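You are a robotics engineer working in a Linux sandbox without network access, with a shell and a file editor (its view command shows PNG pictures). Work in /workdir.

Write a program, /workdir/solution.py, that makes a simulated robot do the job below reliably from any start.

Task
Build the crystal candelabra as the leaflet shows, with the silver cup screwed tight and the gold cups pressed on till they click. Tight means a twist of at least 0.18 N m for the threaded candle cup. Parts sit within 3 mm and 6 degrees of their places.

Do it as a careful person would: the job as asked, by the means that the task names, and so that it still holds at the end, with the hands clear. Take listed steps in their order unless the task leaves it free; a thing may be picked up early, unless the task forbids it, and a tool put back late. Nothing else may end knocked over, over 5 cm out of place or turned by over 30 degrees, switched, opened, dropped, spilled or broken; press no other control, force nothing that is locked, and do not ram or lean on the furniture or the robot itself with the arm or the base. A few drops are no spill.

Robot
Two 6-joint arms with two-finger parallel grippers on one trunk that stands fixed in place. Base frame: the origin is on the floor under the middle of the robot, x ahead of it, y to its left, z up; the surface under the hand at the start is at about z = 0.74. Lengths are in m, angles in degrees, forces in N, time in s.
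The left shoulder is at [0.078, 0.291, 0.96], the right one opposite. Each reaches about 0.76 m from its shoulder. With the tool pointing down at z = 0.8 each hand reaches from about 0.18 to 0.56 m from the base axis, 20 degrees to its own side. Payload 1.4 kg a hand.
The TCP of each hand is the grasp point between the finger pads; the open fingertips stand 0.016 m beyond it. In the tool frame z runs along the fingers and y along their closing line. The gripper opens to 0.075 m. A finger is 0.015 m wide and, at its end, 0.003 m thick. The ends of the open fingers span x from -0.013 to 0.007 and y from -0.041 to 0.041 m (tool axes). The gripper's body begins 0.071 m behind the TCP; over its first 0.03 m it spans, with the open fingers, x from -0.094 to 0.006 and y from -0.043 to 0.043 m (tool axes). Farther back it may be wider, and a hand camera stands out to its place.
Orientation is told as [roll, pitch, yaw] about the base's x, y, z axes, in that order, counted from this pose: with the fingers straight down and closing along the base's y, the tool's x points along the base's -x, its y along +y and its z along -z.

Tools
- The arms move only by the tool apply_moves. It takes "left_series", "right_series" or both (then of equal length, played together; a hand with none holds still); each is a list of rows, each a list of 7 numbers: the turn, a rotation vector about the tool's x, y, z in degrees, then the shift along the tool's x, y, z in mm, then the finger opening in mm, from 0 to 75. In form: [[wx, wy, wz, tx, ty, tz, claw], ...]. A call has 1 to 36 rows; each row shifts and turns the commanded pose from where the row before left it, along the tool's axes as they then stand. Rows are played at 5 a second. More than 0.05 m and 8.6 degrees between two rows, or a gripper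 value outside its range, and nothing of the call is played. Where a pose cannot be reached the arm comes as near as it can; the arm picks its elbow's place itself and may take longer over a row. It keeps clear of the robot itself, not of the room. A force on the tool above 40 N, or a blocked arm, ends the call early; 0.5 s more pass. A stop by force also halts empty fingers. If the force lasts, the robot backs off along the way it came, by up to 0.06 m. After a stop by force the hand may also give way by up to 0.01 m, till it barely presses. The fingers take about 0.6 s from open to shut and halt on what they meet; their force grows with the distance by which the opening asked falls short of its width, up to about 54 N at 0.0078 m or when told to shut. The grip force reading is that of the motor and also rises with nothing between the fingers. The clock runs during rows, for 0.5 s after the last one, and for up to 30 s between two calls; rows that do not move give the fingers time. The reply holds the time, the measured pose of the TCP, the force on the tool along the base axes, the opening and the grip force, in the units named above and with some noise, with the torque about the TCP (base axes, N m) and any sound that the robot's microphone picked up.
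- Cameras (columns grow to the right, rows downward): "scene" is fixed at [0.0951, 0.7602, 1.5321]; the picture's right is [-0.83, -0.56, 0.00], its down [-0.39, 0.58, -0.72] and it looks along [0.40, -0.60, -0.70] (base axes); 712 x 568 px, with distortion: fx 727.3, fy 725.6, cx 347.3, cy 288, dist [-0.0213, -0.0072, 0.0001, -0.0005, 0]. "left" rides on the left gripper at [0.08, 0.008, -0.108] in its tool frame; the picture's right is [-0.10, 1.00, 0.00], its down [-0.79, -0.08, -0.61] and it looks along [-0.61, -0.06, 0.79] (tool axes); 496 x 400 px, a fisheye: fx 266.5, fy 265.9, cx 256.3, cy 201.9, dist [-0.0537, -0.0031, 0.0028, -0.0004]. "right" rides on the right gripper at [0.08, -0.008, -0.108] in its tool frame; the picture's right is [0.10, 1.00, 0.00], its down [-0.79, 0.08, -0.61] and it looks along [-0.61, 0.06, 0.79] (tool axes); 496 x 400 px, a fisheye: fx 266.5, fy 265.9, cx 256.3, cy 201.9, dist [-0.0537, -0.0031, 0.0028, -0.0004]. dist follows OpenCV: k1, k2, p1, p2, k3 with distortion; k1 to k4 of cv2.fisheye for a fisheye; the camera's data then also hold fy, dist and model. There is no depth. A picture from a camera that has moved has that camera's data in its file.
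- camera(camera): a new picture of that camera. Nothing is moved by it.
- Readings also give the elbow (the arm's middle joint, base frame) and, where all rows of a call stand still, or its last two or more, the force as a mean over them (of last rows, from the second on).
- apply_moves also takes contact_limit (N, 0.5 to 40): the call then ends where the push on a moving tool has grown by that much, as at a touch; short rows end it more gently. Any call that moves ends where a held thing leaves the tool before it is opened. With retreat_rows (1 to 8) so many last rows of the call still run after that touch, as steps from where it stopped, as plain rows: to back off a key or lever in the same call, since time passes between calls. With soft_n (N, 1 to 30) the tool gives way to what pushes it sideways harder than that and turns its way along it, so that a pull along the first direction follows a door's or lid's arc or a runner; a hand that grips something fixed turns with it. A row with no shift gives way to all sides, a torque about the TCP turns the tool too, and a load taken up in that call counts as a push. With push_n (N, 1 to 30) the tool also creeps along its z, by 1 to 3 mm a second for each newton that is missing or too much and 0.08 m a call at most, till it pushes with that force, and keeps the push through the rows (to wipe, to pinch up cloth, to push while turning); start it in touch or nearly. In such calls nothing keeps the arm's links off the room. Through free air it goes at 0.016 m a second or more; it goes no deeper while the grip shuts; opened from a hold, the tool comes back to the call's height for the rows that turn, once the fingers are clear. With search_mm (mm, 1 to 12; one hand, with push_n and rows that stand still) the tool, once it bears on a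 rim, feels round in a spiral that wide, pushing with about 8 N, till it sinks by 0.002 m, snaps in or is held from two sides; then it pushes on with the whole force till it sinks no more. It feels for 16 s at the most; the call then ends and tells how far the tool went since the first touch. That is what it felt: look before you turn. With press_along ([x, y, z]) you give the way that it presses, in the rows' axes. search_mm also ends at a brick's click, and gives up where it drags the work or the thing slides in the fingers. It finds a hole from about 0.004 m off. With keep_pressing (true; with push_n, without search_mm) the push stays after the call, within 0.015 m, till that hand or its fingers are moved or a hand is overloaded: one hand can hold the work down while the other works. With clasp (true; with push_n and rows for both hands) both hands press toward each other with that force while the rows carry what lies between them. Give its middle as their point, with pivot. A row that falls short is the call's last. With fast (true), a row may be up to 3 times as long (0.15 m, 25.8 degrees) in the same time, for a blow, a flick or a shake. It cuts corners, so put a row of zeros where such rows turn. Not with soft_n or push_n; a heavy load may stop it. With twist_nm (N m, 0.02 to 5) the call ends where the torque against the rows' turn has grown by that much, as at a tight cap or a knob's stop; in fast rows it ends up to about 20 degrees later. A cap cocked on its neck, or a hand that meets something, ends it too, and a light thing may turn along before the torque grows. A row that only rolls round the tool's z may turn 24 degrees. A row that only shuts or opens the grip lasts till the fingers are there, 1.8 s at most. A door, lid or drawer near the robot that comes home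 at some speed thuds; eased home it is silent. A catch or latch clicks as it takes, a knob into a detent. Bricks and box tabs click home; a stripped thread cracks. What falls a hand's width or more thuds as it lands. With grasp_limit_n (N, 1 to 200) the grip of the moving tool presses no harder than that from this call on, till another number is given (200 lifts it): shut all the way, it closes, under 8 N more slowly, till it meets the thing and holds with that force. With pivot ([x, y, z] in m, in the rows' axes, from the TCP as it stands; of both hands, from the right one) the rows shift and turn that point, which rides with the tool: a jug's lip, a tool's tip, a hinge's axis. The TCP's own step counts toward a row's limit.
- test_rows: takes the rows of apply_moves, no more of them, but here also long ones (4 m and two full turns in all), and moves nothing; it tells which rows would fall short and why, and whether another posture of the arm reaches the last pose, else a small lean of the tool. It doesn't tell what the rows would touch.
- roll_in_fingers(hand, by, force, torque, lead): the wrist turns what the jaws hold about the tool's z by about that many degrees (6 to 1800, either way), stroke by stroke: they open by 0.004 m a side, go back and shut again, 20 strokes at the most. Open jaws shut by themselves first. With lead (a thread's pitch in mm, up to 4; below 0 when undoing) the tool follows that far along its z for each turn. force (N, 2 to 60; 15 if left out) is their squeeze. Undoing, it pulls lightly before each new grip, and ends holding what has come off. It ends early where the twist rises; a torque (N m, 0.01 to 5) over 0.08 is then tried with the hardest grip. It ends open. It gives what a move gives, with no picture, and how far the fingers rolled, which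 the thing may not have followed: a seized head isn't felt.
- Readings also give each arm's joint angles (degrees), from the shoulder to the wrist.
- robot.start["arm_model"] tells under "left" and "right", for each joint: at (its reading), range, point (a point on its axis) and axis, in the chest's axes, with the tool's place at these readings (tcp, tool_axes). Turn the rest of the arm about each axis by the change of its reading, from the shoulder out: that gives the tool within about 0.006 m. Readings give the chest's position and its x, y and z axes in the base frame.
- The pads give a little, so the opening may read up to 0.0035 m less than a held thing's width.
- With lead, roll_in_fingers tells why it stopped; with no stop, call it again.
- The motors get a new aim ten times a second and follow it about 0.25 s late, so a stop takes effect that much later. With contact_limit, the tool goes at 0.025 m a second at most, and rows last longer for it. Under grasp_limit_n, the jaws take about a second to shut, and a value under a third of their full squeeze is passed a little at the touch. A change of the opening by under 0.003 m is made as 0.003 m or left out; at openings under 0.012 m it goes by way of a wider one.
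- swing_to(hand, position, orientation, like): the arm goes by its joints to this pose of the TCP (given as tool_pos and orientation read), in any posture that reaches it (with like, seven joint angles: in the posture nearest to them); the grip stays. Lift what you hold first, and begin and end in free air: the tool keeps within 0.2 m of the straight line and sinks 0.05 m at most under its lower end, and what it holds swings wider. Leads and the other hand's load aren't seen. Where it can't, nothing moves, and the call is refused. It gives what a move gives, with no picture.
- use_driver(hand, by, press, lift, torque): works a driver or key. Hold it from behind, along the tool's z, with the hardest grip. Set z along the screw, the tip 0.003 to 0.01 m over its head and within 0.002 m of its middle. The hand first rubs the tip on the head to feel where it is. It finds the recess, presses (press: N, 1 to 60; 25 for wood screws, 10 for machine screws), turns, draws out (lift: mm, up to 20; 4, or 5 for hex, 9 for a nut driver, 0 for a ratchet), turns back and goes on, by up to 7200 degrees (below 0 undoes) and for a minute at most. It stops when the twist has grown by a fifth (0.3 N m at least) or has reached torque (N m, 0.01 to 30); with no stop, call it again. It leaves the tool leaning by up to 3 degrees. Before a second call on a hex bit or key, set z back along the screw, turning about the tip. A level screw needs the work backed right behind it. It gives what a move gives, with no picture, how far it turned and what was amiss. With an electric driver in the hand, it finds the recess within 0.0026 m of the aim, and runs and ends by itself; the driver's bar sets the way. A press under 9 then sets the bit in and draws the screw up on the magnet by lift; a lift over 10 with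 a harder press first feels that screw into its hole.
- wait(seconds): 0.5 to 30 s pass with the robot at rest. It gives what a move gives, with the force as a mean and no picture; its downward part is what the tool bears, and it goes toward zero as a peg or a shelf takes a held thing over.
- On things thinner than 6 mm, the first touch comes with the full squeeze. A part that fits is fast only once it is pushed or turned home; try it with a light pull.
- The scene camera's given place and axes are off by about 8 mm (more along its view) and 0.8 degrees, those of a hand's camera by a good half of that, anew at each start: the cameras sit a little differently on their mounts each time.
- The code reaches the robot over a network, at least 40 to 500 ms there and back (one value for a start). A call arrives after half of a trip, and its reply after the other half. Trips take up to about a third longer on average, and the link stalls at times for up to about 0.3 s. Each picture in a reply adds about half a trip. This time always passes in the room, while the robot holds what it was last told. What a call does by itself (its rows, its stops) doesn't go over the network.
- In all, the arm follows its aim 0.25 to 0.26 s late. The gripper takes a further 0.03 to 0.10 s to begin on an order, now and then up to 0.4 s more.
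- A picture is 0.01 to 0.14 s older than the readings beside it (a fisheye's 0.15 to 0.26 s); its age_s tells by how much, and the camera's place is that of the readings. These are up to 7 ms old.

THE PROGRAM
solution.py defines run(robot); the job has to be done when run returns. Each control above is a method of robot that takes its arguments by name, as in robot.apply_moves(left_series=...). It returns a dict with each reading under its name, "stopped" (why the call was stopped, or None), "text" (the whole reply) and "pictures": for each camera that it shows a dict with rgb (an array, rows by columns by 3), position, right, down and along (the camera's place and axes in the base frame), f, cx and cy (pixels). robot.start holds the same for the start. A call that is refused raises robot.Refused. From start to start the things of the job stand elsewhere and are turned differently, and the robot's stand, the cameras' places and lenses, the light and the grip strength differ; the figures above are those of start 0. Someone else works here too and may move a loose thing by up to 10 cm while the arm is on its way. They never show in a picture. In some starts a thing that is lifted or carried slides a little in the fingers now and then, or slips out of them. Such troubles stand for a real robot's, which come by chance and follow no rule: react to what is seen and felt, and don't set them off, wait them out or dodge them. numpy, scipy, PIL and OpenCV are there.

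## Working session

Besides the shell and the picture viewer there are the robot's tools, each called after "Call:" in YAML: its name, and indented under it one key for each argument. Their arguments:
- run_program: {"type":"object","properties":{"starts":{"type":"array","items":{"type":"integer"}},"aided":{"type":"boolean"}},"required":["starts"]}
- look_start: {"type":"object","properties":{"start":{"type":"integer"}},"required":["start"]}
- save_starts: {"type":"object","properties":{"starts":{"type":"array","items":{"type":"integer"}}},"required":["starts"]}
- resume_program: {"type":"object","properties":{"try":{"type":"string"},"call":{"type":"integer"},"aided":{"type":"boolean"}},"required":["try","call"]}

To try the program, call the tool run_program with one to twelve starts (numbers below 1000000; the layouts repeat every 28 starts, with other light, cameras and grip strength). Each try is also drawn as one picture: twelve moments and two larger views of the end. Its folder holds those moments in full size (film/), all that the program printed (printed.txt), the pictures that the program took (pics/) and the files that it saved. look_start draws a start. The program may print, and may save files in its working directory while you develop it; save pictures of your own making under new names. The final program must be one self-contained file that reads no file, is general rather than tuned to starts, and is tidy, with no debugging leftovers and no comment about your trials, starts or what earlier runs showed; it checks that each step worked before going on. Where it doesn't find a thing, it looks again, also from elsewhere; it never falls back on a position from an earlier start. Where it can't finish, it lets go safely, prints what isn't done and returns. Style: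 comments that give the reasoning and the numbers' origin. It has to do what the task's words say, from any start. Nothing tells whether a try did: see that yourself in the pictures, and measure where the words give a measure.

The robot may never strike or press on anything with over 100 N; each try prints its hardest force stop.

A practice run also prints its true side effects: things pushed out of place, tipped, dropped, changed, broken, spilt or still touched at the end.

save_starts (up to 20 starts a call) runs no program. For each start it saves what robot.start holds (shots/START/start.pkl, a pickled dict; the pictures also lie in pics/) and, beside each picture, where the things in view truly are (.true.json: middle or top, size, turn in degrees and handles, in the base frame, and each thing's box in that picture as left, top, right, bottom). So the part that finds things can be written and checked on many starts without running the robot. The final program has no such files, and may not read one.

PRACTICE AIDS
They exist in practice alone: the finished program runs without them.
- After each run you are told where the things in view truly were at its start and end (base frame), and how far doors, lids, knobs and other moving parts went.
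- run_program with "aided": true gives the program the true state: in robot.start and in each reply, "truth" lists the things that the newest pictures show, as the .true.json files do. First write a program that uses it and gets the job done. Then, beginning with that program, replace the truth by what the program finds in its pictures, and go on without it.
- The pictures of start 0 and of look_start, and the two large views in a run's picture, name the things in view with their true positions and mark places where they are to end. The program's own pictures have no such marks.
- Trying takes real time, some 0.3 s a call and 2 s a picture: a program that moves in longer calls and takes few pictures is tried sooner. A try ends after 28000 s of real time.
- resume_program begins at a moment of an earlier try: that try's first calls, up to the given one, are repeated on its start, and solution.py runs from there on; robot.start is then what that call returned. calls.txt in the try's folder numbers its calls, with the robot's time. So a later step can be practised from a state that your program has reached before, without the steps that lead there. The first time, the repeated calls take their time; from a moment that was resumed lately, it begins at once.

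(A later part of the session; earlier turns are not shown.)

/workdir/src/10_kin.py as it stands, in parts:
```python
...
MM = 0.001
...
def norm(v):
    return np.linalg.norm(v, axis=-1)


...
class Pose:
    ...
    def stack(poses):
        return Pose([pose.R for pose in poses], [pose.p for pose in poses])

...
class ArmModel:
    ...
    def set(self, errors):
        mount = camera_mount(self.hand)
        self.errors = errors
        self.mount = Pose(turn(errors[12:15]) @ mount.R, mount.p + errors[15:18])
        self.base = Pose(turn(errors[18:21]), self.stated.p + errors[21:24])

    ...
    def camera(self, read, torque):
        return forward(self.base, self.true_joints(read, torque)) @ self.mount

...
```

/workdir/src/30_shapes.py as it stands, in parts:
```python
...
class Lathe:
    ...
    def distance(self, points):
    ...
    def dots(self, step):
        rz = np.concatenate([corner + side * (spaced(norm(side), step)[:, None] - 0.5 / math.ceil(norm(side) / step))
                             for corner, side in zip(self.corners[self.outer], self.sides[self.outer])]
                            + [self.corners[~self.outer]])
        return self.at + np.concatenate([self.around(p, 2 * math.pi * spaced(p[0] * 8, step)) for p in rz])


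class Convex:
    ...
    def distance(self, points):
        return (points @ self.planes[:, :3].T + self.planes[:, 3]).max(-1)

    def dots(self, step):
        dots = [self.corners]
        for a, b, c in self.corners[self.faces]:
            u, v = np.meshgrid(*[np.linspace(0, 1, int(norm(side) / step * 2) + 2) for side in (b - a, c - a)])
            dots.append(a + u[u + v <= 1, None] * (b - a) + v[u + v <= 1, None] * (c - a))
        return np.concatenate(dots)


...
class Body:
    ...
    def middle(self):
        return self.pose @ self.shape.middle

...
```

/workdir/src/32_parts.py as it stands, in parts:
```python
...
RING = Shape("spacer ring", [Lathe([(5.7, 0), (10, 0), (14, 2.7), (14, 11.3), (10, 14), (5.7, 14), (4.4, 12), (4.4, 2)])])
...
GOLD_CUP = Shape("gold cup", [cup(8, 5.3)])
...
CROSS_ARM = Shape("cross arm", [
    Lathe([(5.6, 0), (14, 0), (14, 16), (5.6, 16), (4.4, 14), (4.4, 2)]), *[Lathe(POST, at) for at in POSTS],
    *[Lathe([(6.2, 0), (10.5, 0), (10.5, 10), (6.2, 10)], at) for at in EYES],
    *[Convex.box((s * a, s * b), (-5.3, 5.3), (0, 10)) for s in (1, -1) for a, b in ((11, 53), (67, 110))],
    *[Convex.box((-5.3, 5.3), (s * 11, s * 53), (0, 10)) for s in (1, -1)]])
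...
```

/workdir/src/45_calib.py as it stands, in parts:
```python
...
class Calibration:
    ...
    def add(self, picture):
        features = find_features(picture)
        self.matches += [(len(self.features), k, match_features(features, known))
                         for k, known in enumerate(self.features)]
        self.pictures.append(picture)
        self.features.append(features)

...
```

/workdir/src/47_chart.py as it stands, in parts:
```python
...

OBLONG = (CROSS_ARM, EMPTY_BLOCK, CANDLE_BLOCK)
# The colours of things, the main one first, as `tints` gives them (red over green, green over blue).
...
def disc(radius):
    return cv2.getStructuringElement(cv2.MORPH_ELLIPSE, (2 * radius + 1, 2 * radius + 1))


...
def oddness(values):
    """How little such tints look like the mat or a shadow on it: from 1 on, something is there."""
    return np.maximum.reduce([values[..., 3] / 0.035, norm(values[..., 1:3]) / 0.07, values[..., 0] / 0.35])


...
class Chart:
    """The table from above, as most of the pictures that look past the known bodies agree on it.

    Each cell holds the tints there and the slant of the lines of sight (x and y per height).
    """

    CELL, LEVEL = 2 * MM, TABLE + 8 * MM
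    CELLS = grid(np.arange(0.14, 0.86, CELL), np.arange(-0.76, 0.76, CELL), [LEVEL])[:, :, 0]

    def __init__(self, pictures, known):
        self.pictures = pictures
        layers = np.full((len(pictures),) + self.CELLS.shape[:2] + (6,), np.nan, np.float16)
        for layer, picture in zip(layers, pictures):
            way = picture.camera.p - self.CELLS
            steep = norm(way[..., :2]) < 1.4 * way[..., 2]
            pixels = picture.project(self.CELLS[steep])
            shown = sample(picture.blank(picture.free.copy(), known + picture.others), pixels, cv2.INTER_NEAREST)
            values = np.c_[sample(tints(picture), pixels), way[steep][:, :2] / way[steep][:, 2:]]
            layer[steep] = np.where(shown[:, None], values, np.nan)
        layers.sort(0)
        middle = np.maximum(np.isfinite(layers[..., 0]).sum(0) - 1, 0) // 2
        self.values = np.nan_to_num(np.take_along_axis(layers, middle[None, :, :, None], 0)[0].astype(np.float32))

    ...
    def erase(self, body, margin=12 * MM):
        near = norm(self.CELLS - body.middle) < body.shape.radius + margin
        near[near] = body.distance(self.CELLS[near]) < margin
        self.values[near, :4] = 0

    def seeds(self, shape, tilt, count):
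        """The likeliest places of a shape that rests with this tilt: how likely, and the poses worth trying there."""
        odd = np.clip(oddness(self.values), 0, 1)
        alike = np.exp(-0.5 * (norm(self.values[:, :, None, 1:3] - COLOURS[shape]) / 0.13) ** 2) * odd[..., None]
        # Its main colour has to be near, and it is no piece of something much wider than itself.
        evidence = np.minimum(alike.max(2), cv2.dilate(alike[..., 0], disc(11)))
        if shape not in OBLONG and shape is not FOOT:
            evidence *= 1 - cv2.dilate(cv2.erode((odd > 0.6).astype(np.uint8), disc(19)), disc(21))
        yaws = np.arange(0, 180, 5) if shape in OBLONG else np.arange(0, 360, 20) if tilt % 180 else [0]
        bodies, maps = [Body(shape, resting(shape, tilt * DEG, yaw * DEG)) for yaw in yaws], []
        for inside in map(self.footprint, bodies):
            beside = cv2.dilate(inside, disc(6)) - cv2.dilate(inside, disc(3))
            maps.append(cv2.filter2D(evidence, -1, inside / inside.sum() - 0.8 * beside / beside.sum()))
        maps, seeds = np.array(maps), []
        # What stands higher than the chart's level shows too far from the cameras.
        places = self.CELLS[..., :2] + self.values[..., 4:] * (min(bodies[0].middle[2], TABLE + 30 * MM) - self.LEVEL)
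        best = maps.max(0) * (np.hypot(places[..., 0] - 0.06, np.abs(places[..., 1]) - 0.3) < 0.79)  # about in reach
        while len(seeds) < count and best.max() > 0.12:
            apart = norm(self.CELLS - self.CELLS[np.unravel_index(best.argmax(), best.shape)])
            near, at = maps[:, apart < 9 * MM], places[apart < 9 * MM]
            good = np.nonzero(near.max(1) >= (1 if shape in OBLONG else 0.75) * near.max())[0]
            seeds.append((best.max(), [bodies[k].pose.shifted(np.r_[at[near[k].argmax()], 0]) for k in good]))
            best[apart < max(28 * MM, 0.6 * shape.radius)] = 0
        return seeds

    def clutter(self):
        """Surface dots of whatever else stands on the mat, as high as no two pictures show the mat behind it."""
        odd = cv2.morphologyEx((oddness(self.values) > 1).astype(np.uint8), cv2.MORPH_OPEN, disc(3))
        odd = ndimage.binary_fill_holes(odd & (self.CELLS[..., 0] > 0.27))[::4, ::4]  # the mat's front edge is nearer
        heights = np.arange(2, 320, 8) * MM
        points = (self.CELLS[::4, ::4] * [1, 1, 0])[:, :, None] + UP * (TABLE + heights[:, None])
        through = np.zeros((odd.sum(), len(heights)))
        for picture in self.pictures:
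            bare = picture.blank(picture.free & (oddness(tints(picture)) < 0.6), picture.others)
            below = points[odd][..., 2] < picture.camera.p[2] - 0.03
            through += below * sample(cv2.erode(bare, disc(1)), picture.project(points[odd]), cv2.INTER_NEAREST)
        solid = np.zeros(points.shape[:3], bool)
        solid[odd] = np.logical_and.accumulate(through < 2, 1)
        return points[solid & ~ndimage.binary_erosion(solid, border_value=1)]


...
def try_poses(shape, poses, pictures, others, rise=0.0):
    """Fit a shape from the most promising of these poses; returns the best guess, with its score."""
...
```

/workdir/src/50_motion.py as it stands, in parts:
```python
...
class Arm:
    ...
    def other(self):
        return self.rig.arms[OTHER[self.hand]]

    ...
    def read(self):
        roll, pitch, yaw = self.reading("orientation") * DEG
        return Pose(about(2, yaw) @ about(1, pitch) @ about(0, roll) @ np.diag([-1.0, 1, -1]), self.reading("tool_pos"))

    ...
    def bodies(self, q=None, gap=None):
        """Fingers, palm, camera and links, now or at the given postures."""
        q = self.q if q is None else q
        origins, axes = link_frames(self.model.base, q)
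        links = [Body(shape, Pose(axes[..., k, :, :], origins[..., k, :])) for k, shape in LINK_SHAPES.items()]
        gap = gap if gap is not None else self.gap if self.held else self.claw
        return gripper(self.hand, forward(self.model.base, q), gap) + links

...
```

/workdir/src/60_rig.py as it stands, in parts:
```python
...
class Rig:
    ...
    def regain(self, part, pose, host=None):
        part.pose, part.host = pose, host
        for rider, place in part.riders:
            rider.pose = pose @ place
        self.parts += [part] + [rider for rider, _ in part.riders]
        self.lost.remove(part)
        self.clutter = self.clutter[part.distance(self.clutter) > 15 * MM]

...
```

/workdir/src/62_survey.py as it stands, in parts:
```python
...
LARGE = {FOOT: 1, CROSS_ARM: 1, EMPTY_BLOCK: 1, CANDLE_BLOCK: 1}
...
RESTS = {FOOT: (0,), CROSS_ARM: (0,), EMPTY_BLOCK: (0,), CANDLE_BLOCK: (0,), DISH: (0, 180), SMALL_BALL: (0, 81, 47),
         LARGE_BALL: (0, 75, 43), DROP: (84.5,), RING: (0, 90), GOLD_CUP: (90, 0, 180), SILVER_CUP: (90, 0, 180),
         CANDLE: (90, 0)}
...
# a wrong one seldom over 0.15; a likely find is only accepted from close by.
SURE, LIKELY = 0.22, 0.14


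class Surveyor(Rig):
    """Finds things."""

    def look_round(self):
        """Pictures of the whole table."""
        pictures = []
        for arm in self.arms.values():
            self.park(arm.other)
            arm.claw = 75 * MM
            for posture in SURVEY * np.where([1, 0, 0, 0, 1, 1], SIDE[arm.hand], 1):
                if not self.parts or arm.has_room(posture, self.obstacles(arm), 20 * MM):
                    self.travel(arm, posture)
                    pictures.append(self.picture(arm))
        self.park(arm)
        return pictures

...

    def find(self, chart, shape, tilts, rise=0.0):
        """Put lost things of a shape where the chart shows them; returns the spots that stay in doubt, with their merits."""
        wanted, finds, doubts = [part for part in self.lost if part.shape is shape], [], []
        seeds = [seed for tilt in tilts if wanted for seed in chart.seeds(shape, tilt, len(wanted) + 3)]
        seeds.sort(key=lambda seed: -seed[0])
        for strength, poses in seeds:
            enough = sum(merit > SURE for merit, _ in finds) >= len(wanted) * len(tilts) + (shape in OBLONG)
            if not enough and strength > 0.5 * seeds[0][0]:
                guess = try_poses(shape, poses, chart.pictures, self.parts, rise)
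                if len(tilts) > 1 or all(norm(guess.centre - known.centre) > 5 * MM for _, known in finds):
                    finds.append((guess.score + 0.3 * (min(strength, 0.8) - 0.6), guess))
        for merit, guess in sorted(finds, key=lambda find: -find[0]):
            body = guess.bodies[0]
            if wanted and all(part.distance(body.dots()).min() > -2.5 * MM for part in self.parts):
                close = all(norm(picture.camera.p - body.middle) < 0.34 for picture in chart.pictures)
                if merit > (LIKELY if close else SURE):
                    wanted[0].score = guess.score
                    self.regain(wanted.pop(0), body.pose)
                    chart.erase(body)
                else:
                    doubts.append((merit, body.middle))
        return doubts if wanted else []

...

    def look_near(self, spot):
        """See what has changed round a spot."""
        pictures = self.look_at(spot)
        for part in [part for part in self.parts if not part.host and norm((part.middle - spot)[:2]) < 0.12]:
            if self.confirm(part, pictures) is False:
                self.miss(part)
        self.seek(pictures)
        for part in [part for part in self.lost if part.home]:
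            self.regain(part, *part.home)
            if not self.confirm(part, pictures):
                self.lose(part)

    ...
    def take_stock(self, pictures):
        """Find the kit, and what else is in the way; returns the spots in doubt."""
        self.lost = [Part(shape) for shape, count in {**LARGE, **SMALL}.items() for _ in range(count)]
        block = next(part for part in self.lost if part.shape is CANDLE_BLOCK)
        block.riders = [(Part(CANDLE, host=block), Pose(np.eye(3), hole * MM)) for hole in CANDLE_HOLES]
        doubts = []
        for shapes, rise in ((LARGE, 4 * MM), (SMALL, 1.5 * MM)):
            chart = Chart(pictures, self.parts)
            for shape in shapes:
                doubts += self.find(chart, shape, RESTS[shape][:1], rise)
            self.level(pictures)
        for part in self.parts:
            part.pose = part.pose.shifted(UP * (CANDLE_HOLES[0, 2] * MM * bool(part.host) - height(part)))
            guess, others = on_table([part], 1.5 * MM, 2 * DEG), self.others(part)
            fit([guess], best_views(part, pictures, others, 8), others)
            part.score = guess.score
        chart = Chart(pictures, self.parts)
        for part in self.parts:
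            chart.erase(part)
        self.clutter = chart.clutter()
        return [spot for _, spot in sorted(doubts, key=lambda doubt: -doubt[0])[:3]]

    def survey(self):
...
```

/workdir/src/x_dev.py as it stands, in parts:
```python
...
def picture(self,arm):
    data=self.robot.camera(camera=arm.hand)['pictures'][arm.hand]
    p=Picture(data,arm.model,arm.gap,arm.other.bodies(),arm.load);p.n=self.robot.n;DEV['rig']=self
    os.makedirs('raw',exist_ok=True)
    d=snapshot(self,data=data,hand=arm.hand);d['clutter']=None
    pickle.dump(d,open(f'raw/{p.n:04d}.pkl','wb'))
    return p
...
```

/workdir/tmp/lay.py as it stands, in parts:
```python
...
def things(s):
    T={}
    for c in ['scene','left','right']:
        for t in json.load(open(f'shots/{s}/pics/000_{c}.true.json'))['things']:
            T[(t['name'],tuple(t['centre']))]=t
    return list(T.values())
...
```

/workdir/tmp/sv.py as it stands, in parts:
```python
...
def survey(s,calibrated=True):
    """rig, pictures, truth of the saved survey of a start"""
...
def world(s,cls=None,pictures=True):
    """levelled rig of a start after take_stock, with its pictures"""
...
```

```bash
cd /workdir; cat src/x_dev.py; cat tmp/build.sh tmp/lib.py tmp/sv.py tmp/st1.py tmp/stock.py tmp/chk.py tmp/ch.py tmp/dbg.py; ls runs | tail -20; df -h /workdir | tail -1
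```

```text
# ---------------- development harness (never part of the final program) ----------------
import pickle, os, time, traceback
np.set_printoptions(precision=2,suppress=True,linewidth=170)
SHAPES={s.name:s for s in COLOURS}
class Counted:
    def __init__(s,robot,n=0): s.r,s.n,s.start,s.pics,s.spent=robot,n,robot.start,[],0.
    def __getattr__(s,name):
        if name=='Refused': return s.r.Refused
        def f(**kw):
            t=time.time();r=getattr(s.r,name)(**kw);s.n+=1;s.spent+=time.time()-t
            if name!='camera' and name!='test_rows':
                extra=[l for l in r['text'].split('\n') if not l.startswith(('t:','left_','right_','chest','left joints','right joints'))]
                if extra: print(f'   [{s.n}] {name}:',' | '.join(extra))
            return r
        return f
def P2(p): return None if p is None else (p.R,p.p)
def snapshot(rig,**more):
    allp=rig.parts+rig.lost+[r for p in rig.lost for r,_ in p.riders]
    ix=lambda p:None if p is None else allp.index(p)
    def enc(p):
        return dict(host=ix(p.host),built=p.built,score=p.score,misses=p.misses,home=p.home and (P2(p.home[0]),ix(p.home[1])),riders=[(ix(r),P2(q)) for r,q in p.riders] if p in rig.lost else [])
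    return dict(n=rig.robot.n,parts=[(p.shape.name,P2(p.pose),enc(p)) for p in allp],counts=(len(rig.parts),len(rig.lost)),clutter=rig.clutter,
        ghost=[(b.shape.name,P2(b.pose)) for b in getattr(rig,'ghost',[])],build=[ix(p) for p in getattr(rig,'build',[])],
        arms={h:dict(err=a.model.errors,aim=P2(a.aim),claw=a.claw,load=a.load,held=ix(a.held),in_hand=P2(a.in_hand),width=a.width,g=a.held and (P2(a.grip.tool),)+tuple(a.grip)[1:]) for h,a in rig.arms.items()},reading={k:v for k,v in rig.reading.items() if k not in('pictures','truth')},**more)
def restore(rig,d):
    allp=[]
    for n,p,v in d['parts']: allp.append(Part(SHAPES[n],p and Pose(*p)));vars(allp[-1]).update(v)
    at=lambda i:None if i is None else allp[i]
    for p in allp: p.host=at(p.host);p.home=p.home and (Pose(*p.home[0]),at(p.home[1]));p.riders=[(at(i),Pose(*q)) for i,q in p.riders]
    a,b=d.get('counts',(len(allp),0));rig.parts,rig.lost=allp[:a],allp[a:a+b]
    if 'counts' not in d:
        for p in allp:
            if p.shape is CANDLE: p.host=[q for q in allp if q.shape is CANDLE_BLOCK][0]
    rig.clutter=d['clutter'];rig.ghost=[Body(SHAPES[n],Pose(*p)) for n,p in d.get('ghost',[])];rig.build=[at(i) for i in d.get('build',[])]
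    if 'reading' in d: rig.reading=d['reading']
    for h,a in rig.arms.items():
        e=d['arms'][h];a.model.set(e['err'])
        if 'aim' in e:
            a.aim,a.claw,a.load=Pose(*e['aim']),e['claw'],e['load']
            if e['held'] is not None and 'g' in e: a.held=at(e['held']);a.in_hand=Pose(*e['in_hand']);a.width=e['width'];a.grip=Grip(Pose(*e['g'][0]),*e['g'][1:])
    rig.robot.n=d.get('n',0)
def checkpoint(rig,name,**more):
    pickle.dump(snapshot(rig,**more),open(f'ck_{name}.pkl','wb'));print(f'== checkpoint {name} at call {rig.robot.n} t={rig.reading["t"]}')
def overlay(p,bodies,others=(),size=400,zoom=None,centre=None,gain=1.3,draw=True):
    c=p.project(bodies[0].middle if centre is None else centre)
    r=zoom or min(150,max(14,1.25*bodies[0].shape.radius*p.focal[0]/norm(bodies[0].middle-p.camera.p)))
    k=size/(2*r);M=np.array([[-k,0,size/2+k*c[0]],[0,-k,size/2+k*c[1]]])
    im=cv2.warpAffine(np.clip(p.rgb*gain,0,255).astype('u1'),M,(size,size),flags=cv2.INTER_CUBIC)
    if draw:
        pts,t,w=visible_edges(bodies,p,list(others))
        for x in p.project(pts)@M[:,:2].T+M[:,2]: cv2.circle(im,(int(x[0]*8),int(x[1]*8)),5,(0,255,0),-1,cv2.LINE_AA,3)
    return im
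DEV={'n':0,'rig':None}
_picture=Rig.picture
def picture(self,arm):
    data=self.robot.camera(camera=arm.hand)['pictures'][arm.hand]
    p=Picture(data,arm.model,arm.gap,arm.other.bodies(),arm.load);p.n=self.robot.n;DEV['rig']=self
    os.makedirs('raw',exist_ok=True)
    d=snapshot(self,data=data,hand=arm.hand);d['clutter']=None
    pickle.dump(d,open(f'raw/{p.n:04d}.pkl','wb'))
    return p
Rig.picture=picture
_fit=fit
def fit(guesses,pictures,others=(),**kw):
    out=_fit(guesses,pictures,others,**kw)
    if DEV['rig'] is not None and len(pictures)<=3 and not DEV.get('quiet'):
        os.makedirs('dbg',exist_ok=True)
        print(f'   fit@{[p.n for p in pictures]}','; '.join(f"{g.bodies[0].shape.name} s={g.score:.2f} n={g.seen:.0f} d={(g.free@g.state)[3:]/MM} r={(g.free@g.state)[:3]/DEG}" for g in guesses))
        for p,nu in zip(pictures,out):
            keep=p.camera;p.camera=Pose(turn(-nu[:3])@keep.R,keep.p-nu[3:])
            im=overlay(p,[b for g in guesses for b in g.bodies],others,size=320,zoom=None if len(guesses)==1 else 65 if guesses[-1].within<1 else 170);p.camera=keep
            cv2.putText(im,f'{p.n} {p.hand[0]} '+' '.join(f'{g.score:.2f}' for g in guesses),(3,14),0,.5,(255,255,0),1,cv2.LINE_AA)
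            DEV['n']+=1;cv2.imwrite(f'dbg/{p.n:04d}_{DEV["n"]:03d}.jpg',im[:,:,::-1],[1,93])
    return out

def jlag(a): return (inverse(a.model.stated,a.aim)-inverse(a.model.stated,a.command(a.q,a.load)))/DEG
def tell(a,tag): print(f'   {tag}: lag',a.lag[3:]/MM,'jlag',jlag(a),'tau',load_torque(a.model.base,a.q,a.load)[1:5],'F',a.reading('contact_force'),'gap',round(a.gap/MM,1))

def wrap_method(cls,name,before=None,after=None):
    f=getattr(cls,name)
    def g(self,*a,**k):
        if before: before(self,*a,**k)
        r=f(self,*a,**k)
        if after: after(self,r,*a,**k)
        return r
    setattr(cls,name,g)
def say(rig,*a): print(f'[{rig.robot.n}]',*a)
def rs(r): return f"{r.part} at {r.part.middle[:2]} {r.arm.hand} cost {r.cost:.1f} pitch {r.grip.pitch} z{r.grip.place[2]/MM:.0f} spot {r.grip.spot[::2]/MM} lean {np.arccos(-r.tool.axis[2])/DEG:.0f} lift {r.lift/MM:.1f}"
wrap_method(Handler,'take',lambda s,r:say(s,'TAKE',rs(r)))
wrap_method(Handler,'close_on',None,lambda s,r,a,p,g:say(s,'closed',r,round(a.gap/MM,1),'lag',a.lag[3:]/MM))
wrap_method(Handler,'hand_over',lambda s,*a:say(s,'HANDOVER'))
wrap_method(Handler,'set_down',lambda s,a,*x,**k:say(s,'SETDOWN',a.held),lambda s,r,a,*x,**k:say(s,'set down',a.tool.p))
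wrap_method(Surveyor,'look_near',lambda s,spot:say(s,'LOOKNEAR',spot,[str(p) for p in s.lost]),lambda s,r,spot:say(s,'still lost',[str(p) for p in s.lost]))
wrap_method(Surveyor,'look_round',lambda s:say(s,'LOOKROUND',[str(p) for p in s.lost]))
wrap_method(Rig,'regain',None,lambda s,r,p,pose,host=None:s.robot.n>79 and say(s,'regain',p,p.middle,p.pose.axis,round(p.score,2)))
wrap_method(Fitter,'lower',None,lambda s,r,a,d,step:say(s,f'lower {d/MM:.1f} short {r/MM:.1f} lag',a.lag[3:]/MM,'z',round((a.held.pose.p[2]-TABLE)/MM,1)))
wrap_method(Fitter,'line_up',lambda s,a,seat,aside:say(s,'line_up',a.hand,aside/MM),lambda s,r,a,seat,aside:say(s,'lined',(a.held.pose.p-r.pose@seat.mouth)/MM,'tilt',round(angle_between(a.held.pose.axis,UP)/DEG,1)))
wrap_method(Fitter,'sits',None,lambda s,r,p,seat,pics:say(s,'SITS' if r else 'NOTSEATED',p,(p.pose.p-seat.host.pose@seat.place)/MM,round(angle_between(p.pose.axis,UP)/DEG,1)))
wrap_method(Builder,'recover',lambda s:say(s,'RECOVER'))
wrap_method(Builder,'do_step',lambda s:print('#####',len(s.build),STEPS[len(s.build)][0].name),lambda s,r:checkpoint(s,f'{len(s.build):02d}'))
wrap_method(Surveyor,'survey',None,lambda s,r:(checkpoint(s,'00'),print('found',' '.join(f'{p.shape.name[:4]}{p.score:.2f}' for p in s.parts),'lost',[str(p) for p in s.lost])))
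def _stock(s,pics): DEV['quiet']=1
wrap_method(Surveyor,'take_stock',_stock,lambda s,r,p:DEV.update(quiet=0))
wrap_method(Surveyor,'seek',_stock,lambda s,r,p:DEV.update(quiet=0))
_Builder=Builder
CK=None
def run(robot):
    b=Builder(Counted(robot))
    try:
        if CK: restore(b,pickle.load(open(CK,'rb')))
        else: b.survey()
        while len(b.build)<len(STEPS): b.do_step()
        b.withdraw();print('ALL DONE')
    except Exception: traceback.print_exc(file=__import__('sys').stdout)
    print('END step',len(b.build),'calls',b.robot.n,'t',b.reading['t'],'cpu',round(time.process_time()))
#!/bin/bash
# build.sh [extra files...]: solution.py = numbered modules + extras
cd /workdir && cat src/[0-9]*.py "$@" > solution.py && python3 -c "compile(open('solution.py').read(),'s','exec')"
import glob,pickle,sys,time
sys.path.insert(0,'/workdir/tmp')
from sheet import sheet
for _f in sorted(glob.glob('/workdir/src/[0-9]*.py')): exec(compile(open(_f).read(),_f,'exec'))
np.set_printoptions(precision=2,suppress=True,linewidth=170)
def overlay(p,bodies,others=(),size=400,zoom=None,centre=None,gain=1.3,draw=True):
    """crop round the bodies with their model edges"""
    c=p.project(bodies[0].middle if centre is None else centre)
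    r=zoom or max(14,1.25*bodies[0].shape.radius*p.focal[0]/norm(bodies[0].middle-p.camera.p))
    k=size/(2*r);M=np.array([[-k,0,size/2+k*c[0]],[0,-k,size/2+k*c[1]]])
    im=cv2.warpAffine(np.clip(p.rgb*gain,0,255).astype('u1'),M,(size,size),flags=cv2.INTER_CUBIC)
    if draw:
        pts,t,w=visible_edges(bodies,p,list(others))
        for x in p.project(pts)@M[:,:2].T+M[:,2]: cv2.circle(im,(int(x[0]*8),int(x[1]*8)),8,(0,255,0),-1,cv2.LINE_AA,3)
    return im
exec(open('/workdir/src/x_dev.py').read().split("DEV={")[0].split("def overlay")[0])
class _R:
    def __init__(s,reading): s.start=reading;s.n=0
def raw(run,n,cls=None):
    """rig and picture as they were at that picture of a dev run"""
    d=pickle.load(open(glob.glob(f'/workdir/runs/{run}*/raw/{n:04d}.pkl')[0],'rb'))
    if d['clutter'] is None: d['clutter']=np.zeros((0,3))
    rig=(cls or Fitter)(_R(d['reading']));restore(rig,d);a=rig.arms[d['hand']]
    p=Picture(d['data'],a.model,a.gap,a.other.bodies(),a.load);p.n=n
    return rig,p
def raws(run): return sorted(int(f[-8:-4]) for f in glob.glob(f'/workdir/runs/{run}*/raw/*.pkl'))
from lib import *
import os
from lib import _R
NAMES={'candelabra foot':FOOT,'large crystal ball':LARGE_BALL,'spacer ring':RING,'cross arm':CROSS_ARM,'small crystal ball':SMALL_BALL,'drip dish':DISH,'taper candle':CANDLE,'crystal drop':DROP,'threaded candle cup':SILVER_CUP,'push-on candle cup':GOLD_CUP}
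def survey(s,calibrated=True):
    """rig, pictures, truth of the saved survey of a start"""
    if isinstance(s,str):
        d=glob.glob(f'/workdir/runs/{s}')[0];f=d+'/survey.pkl'
        L=[dict(pickle.load(open(x,'rb')),truth=None) for x in sorted(glob.glob(d+'/raw/*.pkl'))[:38]]
    else: f=sorted(glob.glob(f'/workdir/runs/03[1-3]_start{s}/survey.pkl'))[-1];L=pickle.load(open(f,'rb'))
    rig=Builder(_R(L[0]['reading']));P=[];T={}
    c=f.replace('survey','cal');known=calibrated and os.path.exists(c)
    if known:
        E,N=pickle.load(open(c,'rb'))
        for h in HANDS: rig.arms[h].model.set(E[h])
    for e in L:
        rig.reading=e['reading'];a=rig.arms[e['hand']];P.append(Picture(e['data'],a.model,a.gap,a.other.bodies()))
        for t in e['truth'] or []: T[(t['name'],tuple(np.round(np.array(t['centre'])/.004)))]=t
    if known:
        for p,n in zip(P,N): p.place(n)
    elif calibrated:
        t=time.time();cal=Calibration({h:a.model for h,a in rig.arms.items()})
        for p in P: cal.add(p)
        r=cal.solve();print('calibrated',s,round(r,2),len(cal.points),int(cal.support.min()),round(time.time()-t,1))
        pickle.dump(({h:a.model.errors for h,a in rig.arms.items()},cal.nudges),open(c,'wb'))
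    return rig,P,list(T.values())
def world(s,cls=None,pictures=True):
    """levelled rig of a start after take_stock, with its pictures"""
    d=pickle.load(open(f'/workdir/tmp/worlds/{s}.pkl','rb'));rig=(cls or Fitter)(_R(d['reading']))
    if not pictures: restore(rig,d);return rig
    r0,P,T=survey(s);restore(rig,d)
    X=rig.arms['left'].model.base@r0.arms['left'].model.base.inv()
    for p in P: p.camera,p.tool=X@p.camera,X@p.tool
    return rig,P,T
from sv import *
_t=try_poses
def try_poses2(shape,poses,pictures,others,rise=0.0):
    g=_t(shape,poses,pictures,others,rise);print('   ',shape.name,g.bodies[0].middle.round(3),f'{g.score:.2f}');return g
import lib;lib.try_poses=try_poses2
_s=Chart.seeds
def seeds(self,shape,tilt,count):
    r=_s(self,shape,tilt,count);print(shape.name,[(round(float(a),2),(b[0]@shape.middle)[:2].round(3).tolist()) for a,b in r]);return r
Chart.seeds=seeds
rig,P,T=survey(sys.argv[1]);print({h:(a.model.errors[:6]/DEG,a.model.errors[15:18]/MM) for h,a in rig.arms.items()})
rig.take_stock(P);print([str(p) for p in rig.lost])
from sv import *
import io,contextlib
for s in map(int,sys.argv[1:]):
    rig,P,T=survey(s);t0=time.time();out=io.StringIO()
    with contextlib.redirect_stdout(out): rig.take_stock(P)
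    open(f'worlds/{s}.txt','w').write(out.getvalue())
    A,B=[],[]
    for p in rig.parts:
        d=[(norm(np.array(t['centre'])[:2]-p.middle[:2]),k) for k,t in enumerate(T) if NAMES[t['name']] is p.shape]
        if d and min(d)[0]<.025: A.append(p.middle);B.append(T[min(d)[1]]['centre'])
    A,B=np.array(A),np.array(B);R=Rotation.align_vectors(B-B.mean(0),A-A.mean(0))[0].as_matrix();res=(A-A.mean(0))@R.T-(B-B.mean(0))
    print('start',s,len(rig.parts),'matched',len(A),'t',round(time.time()-t0),'shift',(B-A).mean(0)/MM,'rot',rotvec(R)/DEG,'res',np.abs(res).max(0)/MM,'clutter',len(rig.clutter))
    print('  ',' '.join(f'{p.shape.name[:4]}{p.score:.2f}'.replace('0.','.') for p in rig.parts))
    pickle.dump(snapshot(rig),open(f'worlds/{s}.pkl','wb'))
from sv import *
for s in range(28):
    rig=world(s,pictures=False)
    L=pickle.load(open(sorted(glob.glob(f'/workdir/runs/*_start{s}/survey.pkl'))[-1],'rb'));T={}
    for e in L:
        for t in e['truth'] or []: T[(t['name'],tuple(np.round(np.array(t['centre'])/.004)))]=t
    T=list(T.values());bad=[]
    for t in T:
        d=[norm(np.array(t['centre'])[:2]-p.middle[:2]) for p in rig.parts if NAMES[t['name']] is p.shape]
        if not d or min(d)>.025: bad.append((t['name'],t['centre'][:2]))
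    print(s,len(rig.parts),len(T),bad,' '.join(f'{p.shape.name[:4]}{p.score:.2f}' for p in rig.parts if p.score<.25))
from sv import *
ims=[]
for s in map(int,sys.argv[1:]):
    rig,P,T=world(s)
    c=Chart(P,[p for p in rig.parts if p.shape in LARGE or p.shape is CANDLE])
    v=c.values;rgb=np.stack([v[...,0]+2/3*v[...,1]+v[...,2]/3,v[...,0]-v[...,1]/3+v[...,2]/3,v[...,0]-v[...,1]/3-2/3*v[...,2]],-1)
    im=np.clip(np.exp(rgb)*140,0,255).astype('u1')[::-1,::-1][:,90:-140];im=cv2.resize(im,None,fx=1.8,fy=1.8,interpolation=cv2.INTER_CUBIC)
    for p in rig.parts:
        for x in p.dots()[::5] if p.shape in SMALL else []: cv2.circle(im,(int(((.76-x[1])/.002-90.5)*1.8),int(((.86-x[0])/.002-.5)*1.8)),0,(0,255,0))
    cv2.putText(im,str(s),(5,20),0,.7,(255,0,0),2);ims.append(im)
sheet(ims,2,'a.png')
import sys,glob,cv2,os
from sheet import sheet
run=glob.glob(f'/workdir/runs/{sys.argv[1]}*')[0];a,b=(int(sys.argv[2]),int(sys.argv[3])) if len(sys.argv)>3 else (0,9999)
F=[f for f in sorted(glob.glob(run+'/dbg/*.jpg'),key=lambda f:int(f[:-4].split('_')[-1])) if a<=int(os.path.basename(f)[:4])<=b]
print(len(F));sheet([cv2.imread(f)[:,:,::-1] for f in F[:30]],min(len(F),5),'/workdir/tmp/a.png')
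032_start1
032_start10
032_start11
032_start13
032_start14
032_start15
032_start16
032_start17
032_start8
033_start18
033_start19
033_start20
033_start21
033_start23
033_start24
033_start25
033_start26
033_start27
034_start0
035_start0
/dev/vda        252G  3.5G   78G   5% /
```

```bash
cd /workdir/tmp; export OMP_NUM_THREADS=1 OPENBLAS_NUM_THREADS=1; time python3 -u st1.py 035_start0 2>&1 | cut -c1-250
```

```text
{'left': (array([-0.52,  0.3 , -0.23, -2.3 , -0.22,  0.8 ]), array([-3.19,  3.64,  0.74])), 'right': (array([-0.12,  0.26, -0.28,  2.51, -1.8 , -0.83]), array([-2.59, -1.86, -2.52]))}
foot [(0.76, [0.581, 0.086]), (0.26, [0.527, -0.557]), (0.15, [0.829, 0.473]), (0.14, [0.633, 0.106])]
    foot [0.6  0.09 0.82] 0.66
cross arm [(0.54, [0.377, 0.269]), (0.27, [0.379, 0.156]), (0.25, [0.379, 0.386]), (0.2, [0.525, -0.61])]
    cross arm [0.38 0.27 0.76] 0.54
    cross arm [0.38 0.15 0.76] 0.14
empty block [(0.64, [0.585, 0.308]), (0.63, [0.564, -0.267]), (0.5, [0.484, 0.67]), (0.45, [0.456, 0.735])]
    empty block [0.6  0.31 0.76] 0.77
    empty block [ 0.58 -0.27  0.76] 0.12
    empty block [0.49 0.69 0.77] 0.31
candle block [(0.73, [0.573, -0.272]), (0.49, [0.49, 0.685]), (0.47, [0.464, 0.75]), (0.45, [0.575, -0.22])]
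    candle block [ 0.58 -0.27  0.75] 0.75
    candle block [0.49 0.69 0.75] 0.34
small ball [(0.84, [0.503, 0.467])]
    small ball [0.5  0.47 0.76] 0.47
large ball [(0.74, [0.563, 0.472]), (0.64, [0.485, -0.076]), (0.52, [0.334, -0.672]), (0.52, [0.407, -0.67]), (0.51, [0.31, -0.153])]
    large ball [0.57 0.47 0.76] 0.38
    large ball [ 0.5  -0.08  0.76] 0.42
drip dish [(0.75, [0.441, -0.286]), (0.7, [0.316, -0.138]), (0.64, [0.409, -0.086]), (0.49, [0.682, -0.762]), (0.46, [0.336, -0.704]), (0.45, [0.411, -0.686])]
    drip dish [ 0.44 -0.29  0.74] 0.10
    drip dish [ 0.32 -0.14  0.74] 0.55
    drip dish [ 0.41 -0.09  0.75] 0.57
    drip dish [ 0.68 -0.76  0.75] 0.10
    drip dish [ 0.35 -0.69  0.75] 0.13
    drip dish [ 0.39 -0.69  0.74] 0.13
drop [(0.68, [0.74, 0.452]), (0.68, [0.449, 0.042]), (0.68, [0.625, 0.446]), (0.67, [0.515, 0.286]), (0.62, [0.645, 0.442]), (0.56, [0.748, 0.444]), (0.53, [0.523, 0.278])]
    drop [0.74 0.45 0.75] 0.28
    drop [0.46 0.04 0.75] 0.37
    drop [0.64 0.45 0.75] 0.31
    drop [0.51 0.29 0.75] 0.30
spacer ring [(0.77, [0.583, -0.042]), (0.67, [0.336, -0.284]), (0.62, [0.507, -0.016]), (0.29, [0.415, 0.677])]
    spacer ring [ 0.58 -0.04  0.75] 0.26
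gold cup [(0.61, [0.334, -0.282]), (0.43, [0.502, -0.016]), (0.29, [0.412, 0.671]), (0.15, [0.368, -0.69])]
    gold cup [ 0.34 -0.28  0.75] 0.40
    gold cup [ 0.5  -0.02  0.75] 0.12
silver cup [(0.64, [0.438, -0.289]), (0.62, [0.417, -0.727]), (0.58, [0.333, -0.703]), (0.49, [0.41, -0.688])]
    silver cup [ 0.44 -0.29  0.75] 0.30
['drip dish', 'gold cup']
real	0m27.278s
user	0m26.552s
sys	0m0.789s
```

View /workdir/start0/pics/000_scene.png

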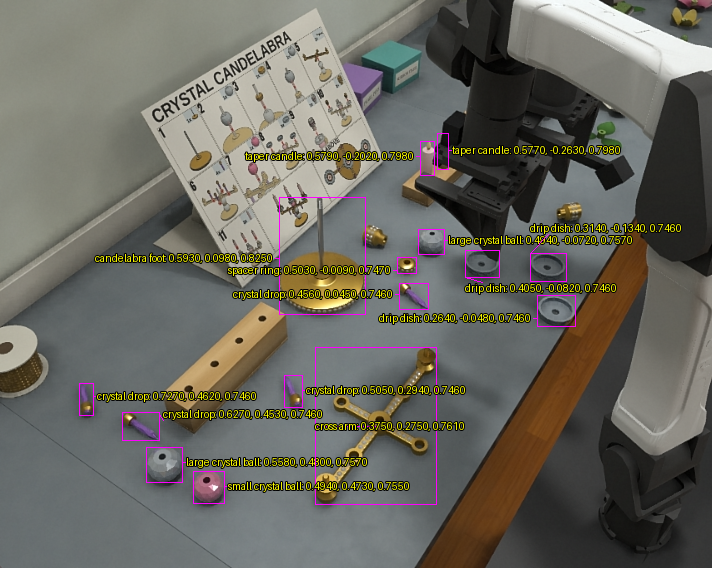

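```bash
cd /workdir/tmp; export OMP_NUM_THREADS=1 OPENBLAS_NUM_THREADS=1; cat > ch2.py <<'E'
from sv import *
rig,P,T=survey(sys.argv[1] if '_' in sys.argv[1] else int(sys.argv[1]))
c=Chart(P,[])
v=c.values;rgb=np.stack([v[...,0]+2/3*v[...,1]+v[...,2]/3,v[...,0]-v[...,1]/3+v[...,2]/3,v[...,0]-v[...,1]/3-2/3*v[...,2]],-1)
im=np.clip(np.exp(rgb)*140,0,255).astype('u1')[::-1,::-1]
odd=np.clip(oddness(v),0,1);wide=cv2.dilate(cv2.erode((odd > 0.6).astype(np.uint8), disc(19)), disc(21))
im2=np.dstack([odd*255,odd*255*(1-.5*wide),odd*255*(1-wide)]).astype('u1')[::-1,::-1]
cv2.imwrite('a.png',cv2.resize(np.r_[im,im2],None,fx=1.5,fy=1.5)[:,:,::-1])
E
rm -f a.png; python3 ch2.py 035_start0
```

```text
(no output)
```

View /workdir/tmp/a.png

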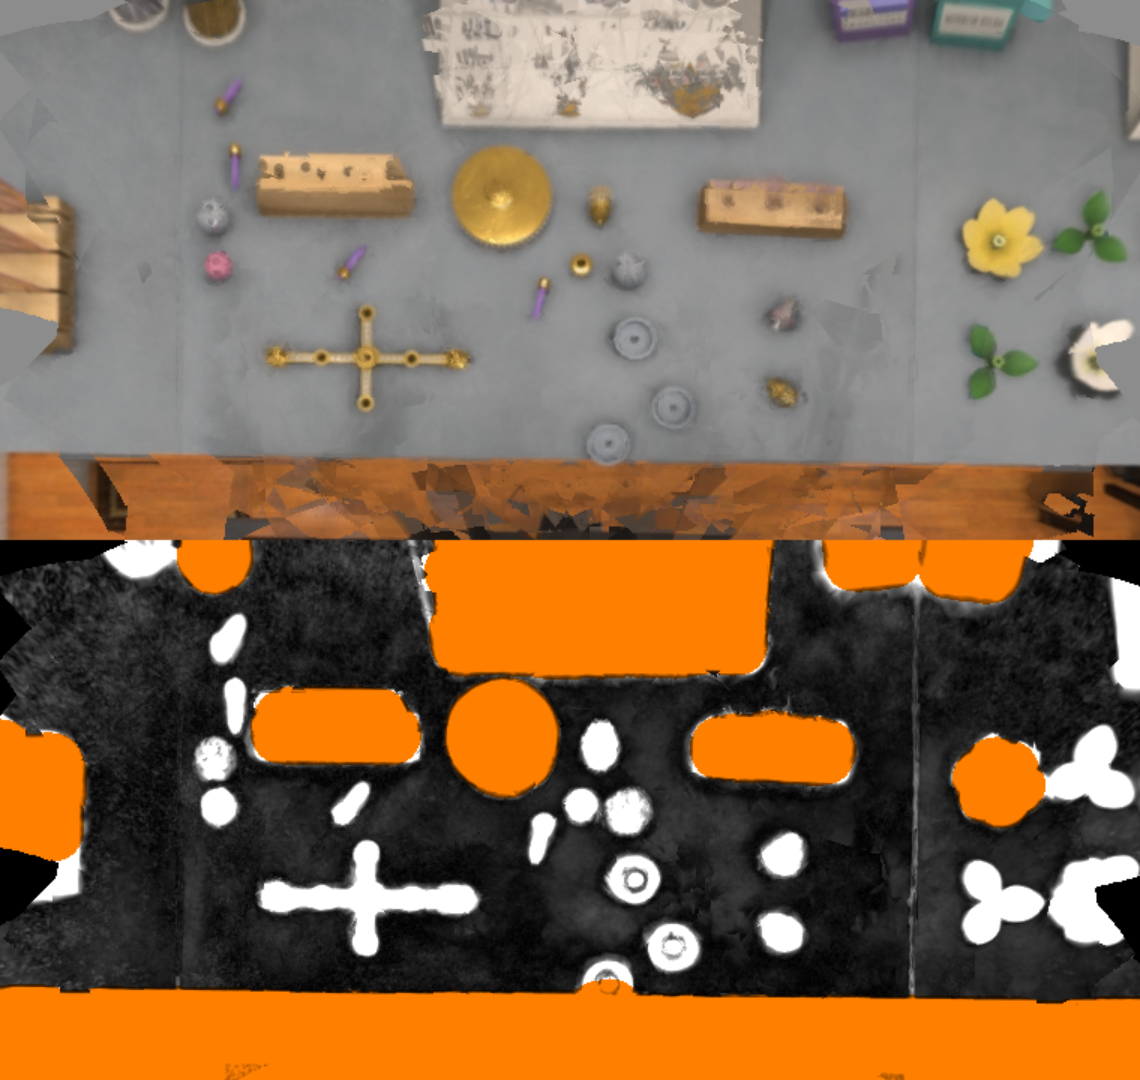

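```bash
cd /workdir/tmp; export OMP_NUM_THREADS=1 OPENBLAS_NUM_THREADS=1; cat > rng.py <<'E'
from sv import *
A=[]
for s in range(28):
    rig=world(s,pictures=False)
    A+=[(p.middle[0],p.middle[1],p.shape.name,s) for p in rig.parts]
for n in sorted({a[2] for a in A}):
    X=np.array([a[:2] for a in A if a[2]==n]);print(n,len(X),X.min(0),X.max(0))
E
python3 rng.py
```

```text
candle 84 [ 0.37 -0.45] [ 0.64 -0.02]
candle block 28 [ 0.37 -0.38] [ 0.63 -0.08]
cross arm 28 [0.24 0.07] [0.41 0.4 ]
drip dish 84 [ 0.2 -0.5] [0.6  0.19]
drop 111 [ 0.26 -0.13] [0.74 0.54]
empty block 28 [0.48 0.2 ] [0.6  0.38]
foot 28 [ 0.33 -0.28] [0.59 0.18]
gold cup 56 [ 0.23 -0.42] [0.65 0.12]
large ball 56 [ 0.27 -0.22] [0.77 0.57]
silver cup 27 [ 0.26 -0.42] [0.74 0.17]
small ball 28 [ 0.32 -0.04] [0.73 0.52]
spacer ring 28 [ 0.22 -0.2 ] [0.64 0.68]
```

```bash
cd /workdir; python3 - <<'E'
import re
p='src/47_chart.py';s=open(p).read()
s=s.replace('''    Each cell holds the tints there and the slant of the lines of sight (x and y per height).
    """
''','''    Each cell holds the tints there and the slant of the lines of sight (x and y per height).
    `barred` marks cells that an earlier chart has shown to lie under some wide thing.
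    """
''')
s=s.replace('''    def __init__(self, pictures, known):
        self.pictures = pictures
''','''    def __init__(self, pictures, known, barred=False):
        self.pictures, self.barred = pictures, barred
''')
s=s.replace('''    def seeds(self, shape, tilt, count):''','''    def wide(self):
        """The cells under things much wider than any small part, such as the leaflet; the bare wood in front is none."""
        odd = (oddness(self.values) > 0.6) & (self.CELLS[..., 0] > MAT_EDGE)
        return self.barred | (cv2.dilate(cv2.erode(odd.astype(np.uint8), disc(19)), disc(21)) > 0)

    def seeds(self, shape, tilt, count):''')
s=s.replace('''            evidence *= 1 - cv2.dilate(cv2.erode((odd > 0.6).astype(np.uint8), disc(19)), disc(21))
''','''            evidence *= ~self.wide()
''')
s=s.replace('''(odd & (self.CELLS[..., 0] > 0.27))[::4, ::4]  # the mat's front edge is nearer''','''(odd & (self.CELLS[..., 0] > MAT_EDGE))[::4, ::4]''')
s=s.replace('''OBLONG = (CROSS_ARM''','''MAT_EDGE = 0.27  # the grey mat begins somewhat nearer than this; before it the table is bare wood
OBLONG = (CROSS_ARM''')
open(p,'w').write(s)

p='src/62_survey.py';s=open(p).read()
a=s.index('    def find(self, chart');b=s.index('    def look_near(')
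s=s[:a]+'''    def find(self, chart, rests, rise=0.0):
        """Put lost things where the chart shows them; `rests` maps the shapes to their tilts. Returns the spots in doubt.

        All shapes compete for each spot, the best fit first. What is then still missing gets a second
        round on the rest of the chart.
        """
        finds, tried, doubts = [], set(), []
        for _ in range(2):
            wanted = collections.Counter(part.shape for part in self.lost)
            for shape in [shape for shape in rests if wanted[shape] or wanted[LOOKALIKE.get(shape)]]:
                seeds = [(*seed, tilt) for tilt in rests[shape] for seed in chart.seeds(shape, tilt, wanted[shape] + 2)]
                for strength, poses, tilt in seeds:
                    key = (shape, tilt, *np.round(poses[0] @ shape.middle, 2))
                    if key not in tried and strength > 0.5 * max(seed[0] for seed in seeds):
                        guess = try_poses(shape, poses, chart.pictures, self.parts, rise)
                        finds.append((guess.score + 0.3 * (min(strength, 0.8) - 0.6), guess.score, guess.bodies[0]))
                        tried.add(key)
            taken, doubts = list(self.parts), []
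            for merit, score, body in sorted(finds, key=lambda find: -find[0]):
                if any(other.distance(body.dots()).min() < -2.5 * MM for other in taken):
                    continue
                taken.append(body)
                close = all(norm(picture.camera.p - body.middle) < 0.34 for picture in chart.pictures)
                for part in [part for part in self.lost if part.shape is body.shape][:1]:
                    if merit > (LIKELY if close else SURE):
                        part.score = score
                        self.regain(part, body.pose)
                        chart.erase(body)
                    else:
                        doubts.append((merit, body.middle))
        return doubts

    def seek(self, pictures):
        """Look for all that is lost in these pictures, however it may lie; returns the spots in doubt."""
        chart = Chart(pictures, self.parts, self.barred)
        for part in self.parts:
            chart.erase(part, 3 * MM)
        return likeliest(self.find(chart, {shape: RESTS[shape] for shape in LARGE}) + self.find(chart, RESTS))

'''+s[b:]
s=s.replace('''            chart = Chart(pictures, self.parts)
            for shape in shapes:
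                doubts += self.find(chart, shape, RESTS[shape][:1], rise)
''','''            doubts += self.find(Chart(pictures, self.parts), {shape: RESTS[shape][:1] for shape in shapes}, rise)
''')
s=s.replace('''        self.clutter = chart.clutter()
        return [spot for _, spot in sorted(doubts, key=lambda doubt: -doubt[0])[:3]]
''','''        self.clutter, self.barred = chart.clutter(), chart.wide()
        return likeliest(doubts)
''')
s=s.replace('''SURE, LIKELY = 0.22, 0.14

''','''SURE, LIKELY = 0.22, 0.14
LOOKALIKE = {RING: GOLD_CUP, GOLD_CUP: RING}  # alike in colour and width; only the better fit tells them apart


def likeliest(doubts):
    return [spot for _, spot in sorted(doubts, key=lambda doubt: -doubt[0])[:3]]

''')
s=s.replace('''    """Finds things."""

''','''    """Finds things."""

    def __init__(self, robot):
        super().__init__(robot)
        self.barred = False  # the cells of a chart that lie under wide things other than the kit's

''')
open(p,'w').write(s)
p='src/x_dev.py';s=open(p).read()
s=s.replace("clutter=rig.clutter,\n","clutter=rig.clutter,barred=np.packbits(rig.barred) if np.ndim(rig.barred) else None,\n")
s=s.replace("    rig.clutter=d['clutter'];","    if d.get('barred') is not None: rig.barred=np.unpackbits(d['barred'])[:Chart.CELLS[...,0].size].reshape(Chart.CELLS.shape[:2])>0\n    rig.clutter=d['clutter'];")
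s=s.replace("d['clutter']=None","d['clutter']=d['barred']=None")
open(p,'w').write(s)
E
cd tmp; export OMP_NUM_THREADS=1 OPENBLAS_NUM_THREADS=1; time python3 -u st1.py 035_start0 2>&1 | cut -c1-250 | tail -62
```

```text
{'left': (array([-0.52,  0.3 , -0.23, -2.3 , -0.22,  0.8 ]), array([-3.19,  3.64,  0.74])), 'right': (array([-0.12,  0.26, -0.28,  2.51, -1.8 , -0.83]), array([-2.59, -1.86, -2.52]))}
foot [(0.76, [0.581, 0.086]), (0.26, [0.527, -0.557]), (0.15, [0.829, 0.473])]
    foot [0.6  0.09 0.82] 0.66
cross arm [(0.54, [0.377, 0.269]), (0.28, [0.581, 0.076]), (0.27, [0.379, 0.156])]
    cross arm [0.38 0.27 0.76] 0.54
    cross arm [0.57 0.08 0.77] 0.05
    cross arm [0.38 0.15 0.76] 0.14
empty block [(0.64, [0.585, 0.308]), (0.63, [0.564, -0.267]), (0.5, [0.484, 0.67])]
    empty block [0.6  0.31 0.76] 0.77
    empty block [ 0.58 -0.27  0.76] 0.12
    empty block [0.49 0.69 0.77] 0.31
candle block [(0.73, [0.573, -0.272]), (0.64, [0.597, 0.311]), (0.49, [0.49, 0.685])]
    candle block [ 0.58 -0.27  0.75] 0.75
    candle block [0.6  0.32 0.77] 0.39
    candle block [0.49 0.69 0.75] 0.34
small ball [(0.84, [0.503, 0.467])]
    small ball [0.5  0.47 0.76] 0.47
large ball [(0.74, [0.563, 0.472]), (0.64, [0.485, -0.076]), (0.53, [0.146, 0.439]), (0.53, [0.265, -0.066])]
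    large ball [0.57 0.47 0.76] 0.38
    large ball [ 0.5  -0.08  0.76] 0.42
    large ball [0.13 0.43 0.76] 0.04
    large ball [ 0.27 -0.06  0.76] 0.22
drip dish [(0.83, [0.497, -0.078]), (0.77, [0.569, 0.474]), (0.75, [0.441, -0.286]), (0.7, [0.316, -0.138]), (0.69, [0.272, -0.052])]
    drip dish [ 0.5  -0.08  0.75] 0.16
    drip dish [0.57 0.48 0.75] 0.12
    drip dish [ 0.44 -0.29  0.74] 0.10
    drip dish [ 0.32 -0.14  0.74] 0.55
    drip dish [ 0.27 -0.05  0.74] 0.54
drop [(0.68, [0.74, 0.452]), (0.68, [0.449, 0.042]), (0.68, [0.625, 0.446]), (0.67, [0.515, 0.286]), (0.62, [0.645, 0.442]), (0.56, [0.748, 0.444])]
    drop [0.74 0.45 0.75] 0.28
    drop [0.46 0.04 0.75] 0.37
    drop [0.64 0.45 0.75] 0.31
    drop [0.51 0.29 0.75] 0.30
    drop [0.64 0.45 0.75] 0.15
    drop [0.74 0.45 0.75] 0.28
spacer ring [(0.77, [0.583, -0.042]), (0.67, [0.336, -0.284]), (0.62, [0.507, -0.016])]
    spacer ring [ 0.58 -0.04  0.75] 0.26
    spacer ring [ 0.33 -0.29  0.75] 0.13
    spacer ring [ 0.51 -0.02  0.75] 0.49
gold cup [(0.61, [0.577, -0.042]), (0.61, [0.334, -0.282]), (0.43, [0.502, -0.016]), (0.38, [0.18, 0.599])]
    gold cup [ 0.58 -0.04  0.76] 0.37
    gold cup [ 0.34 -0.28  0.75] 0.40
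    gold cup [ 0.5  -0.02  0.75] 0.12
    gold cup [0.16 0.59 0.76] 0.08
silver cup [(0.64, [0.438, -0.289]), (0.62, [0.417, -0.727]), (0.59, [0.141, 0.44])]
    silver cup [ 0.44 -0.29  0.75] 0.30
    silver cup [ 0.41 -0.73  0.75] 0.15
    silver cup [0.16 0.43 0.75] 0.10
drip dish [(0.64, [0.409, -0.086]), (0.53, [0.139, 0.436]), (0.49, [0.682, -0.762])]
    drip dish [ 0.41 -0.09  0.75] 0.57
    drip dish [0.12 0.44 0.75] 0.04
    drip dish [ 0.68 -0.76  0.75] 0.10
[]
real	0m40.477s
user	0m39.699s
sys	0m0.811s
```

```bash
cd /workdir; python3 - <<'E'
p='src/62_survey.py';s=open(p).read()
s=s.replace("likeliest(self.find(chart, {shape: RESTS[shape] for shape in LARGE}) + self.find(chart, RESTS))","likeliest(self.find(chart, RESTS))")
s=s.replace("wanted[shape] + 2)","wanted[shape] + 4)")
open(p,'w').write(s)
p='src/47_chart.py';s=open(p).read()
s=s.replace('''        best = maps.max(0) * (np.hypot(places[..., 0] - 0.06, np.abs(places[..., 1]) - 0.3) < 0.79)  # about in reach
''','''        in_reach = (np.hypot(places[..., 0] - 0.06, np.abs(places[..., 1]) - 0.3) < 0.79) & (places[..., 0] > 0.17)
        best = maps.max(0) * in_reach
''')
open(p,'w').write(s)
E
cd tmp; export OMP_NUM_THREADS=1 OPENBLAS_NUM_THREADS=1; (python3 -u stock.py $(seq 0 2 27) > s0.log 2>&1 &) ; (python3 -u stock.py $(seq 1 2 27) > s1.log 2>&1 &); sleep 560; cat s0.log s1.log | grep -c start
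```

```text
24
```

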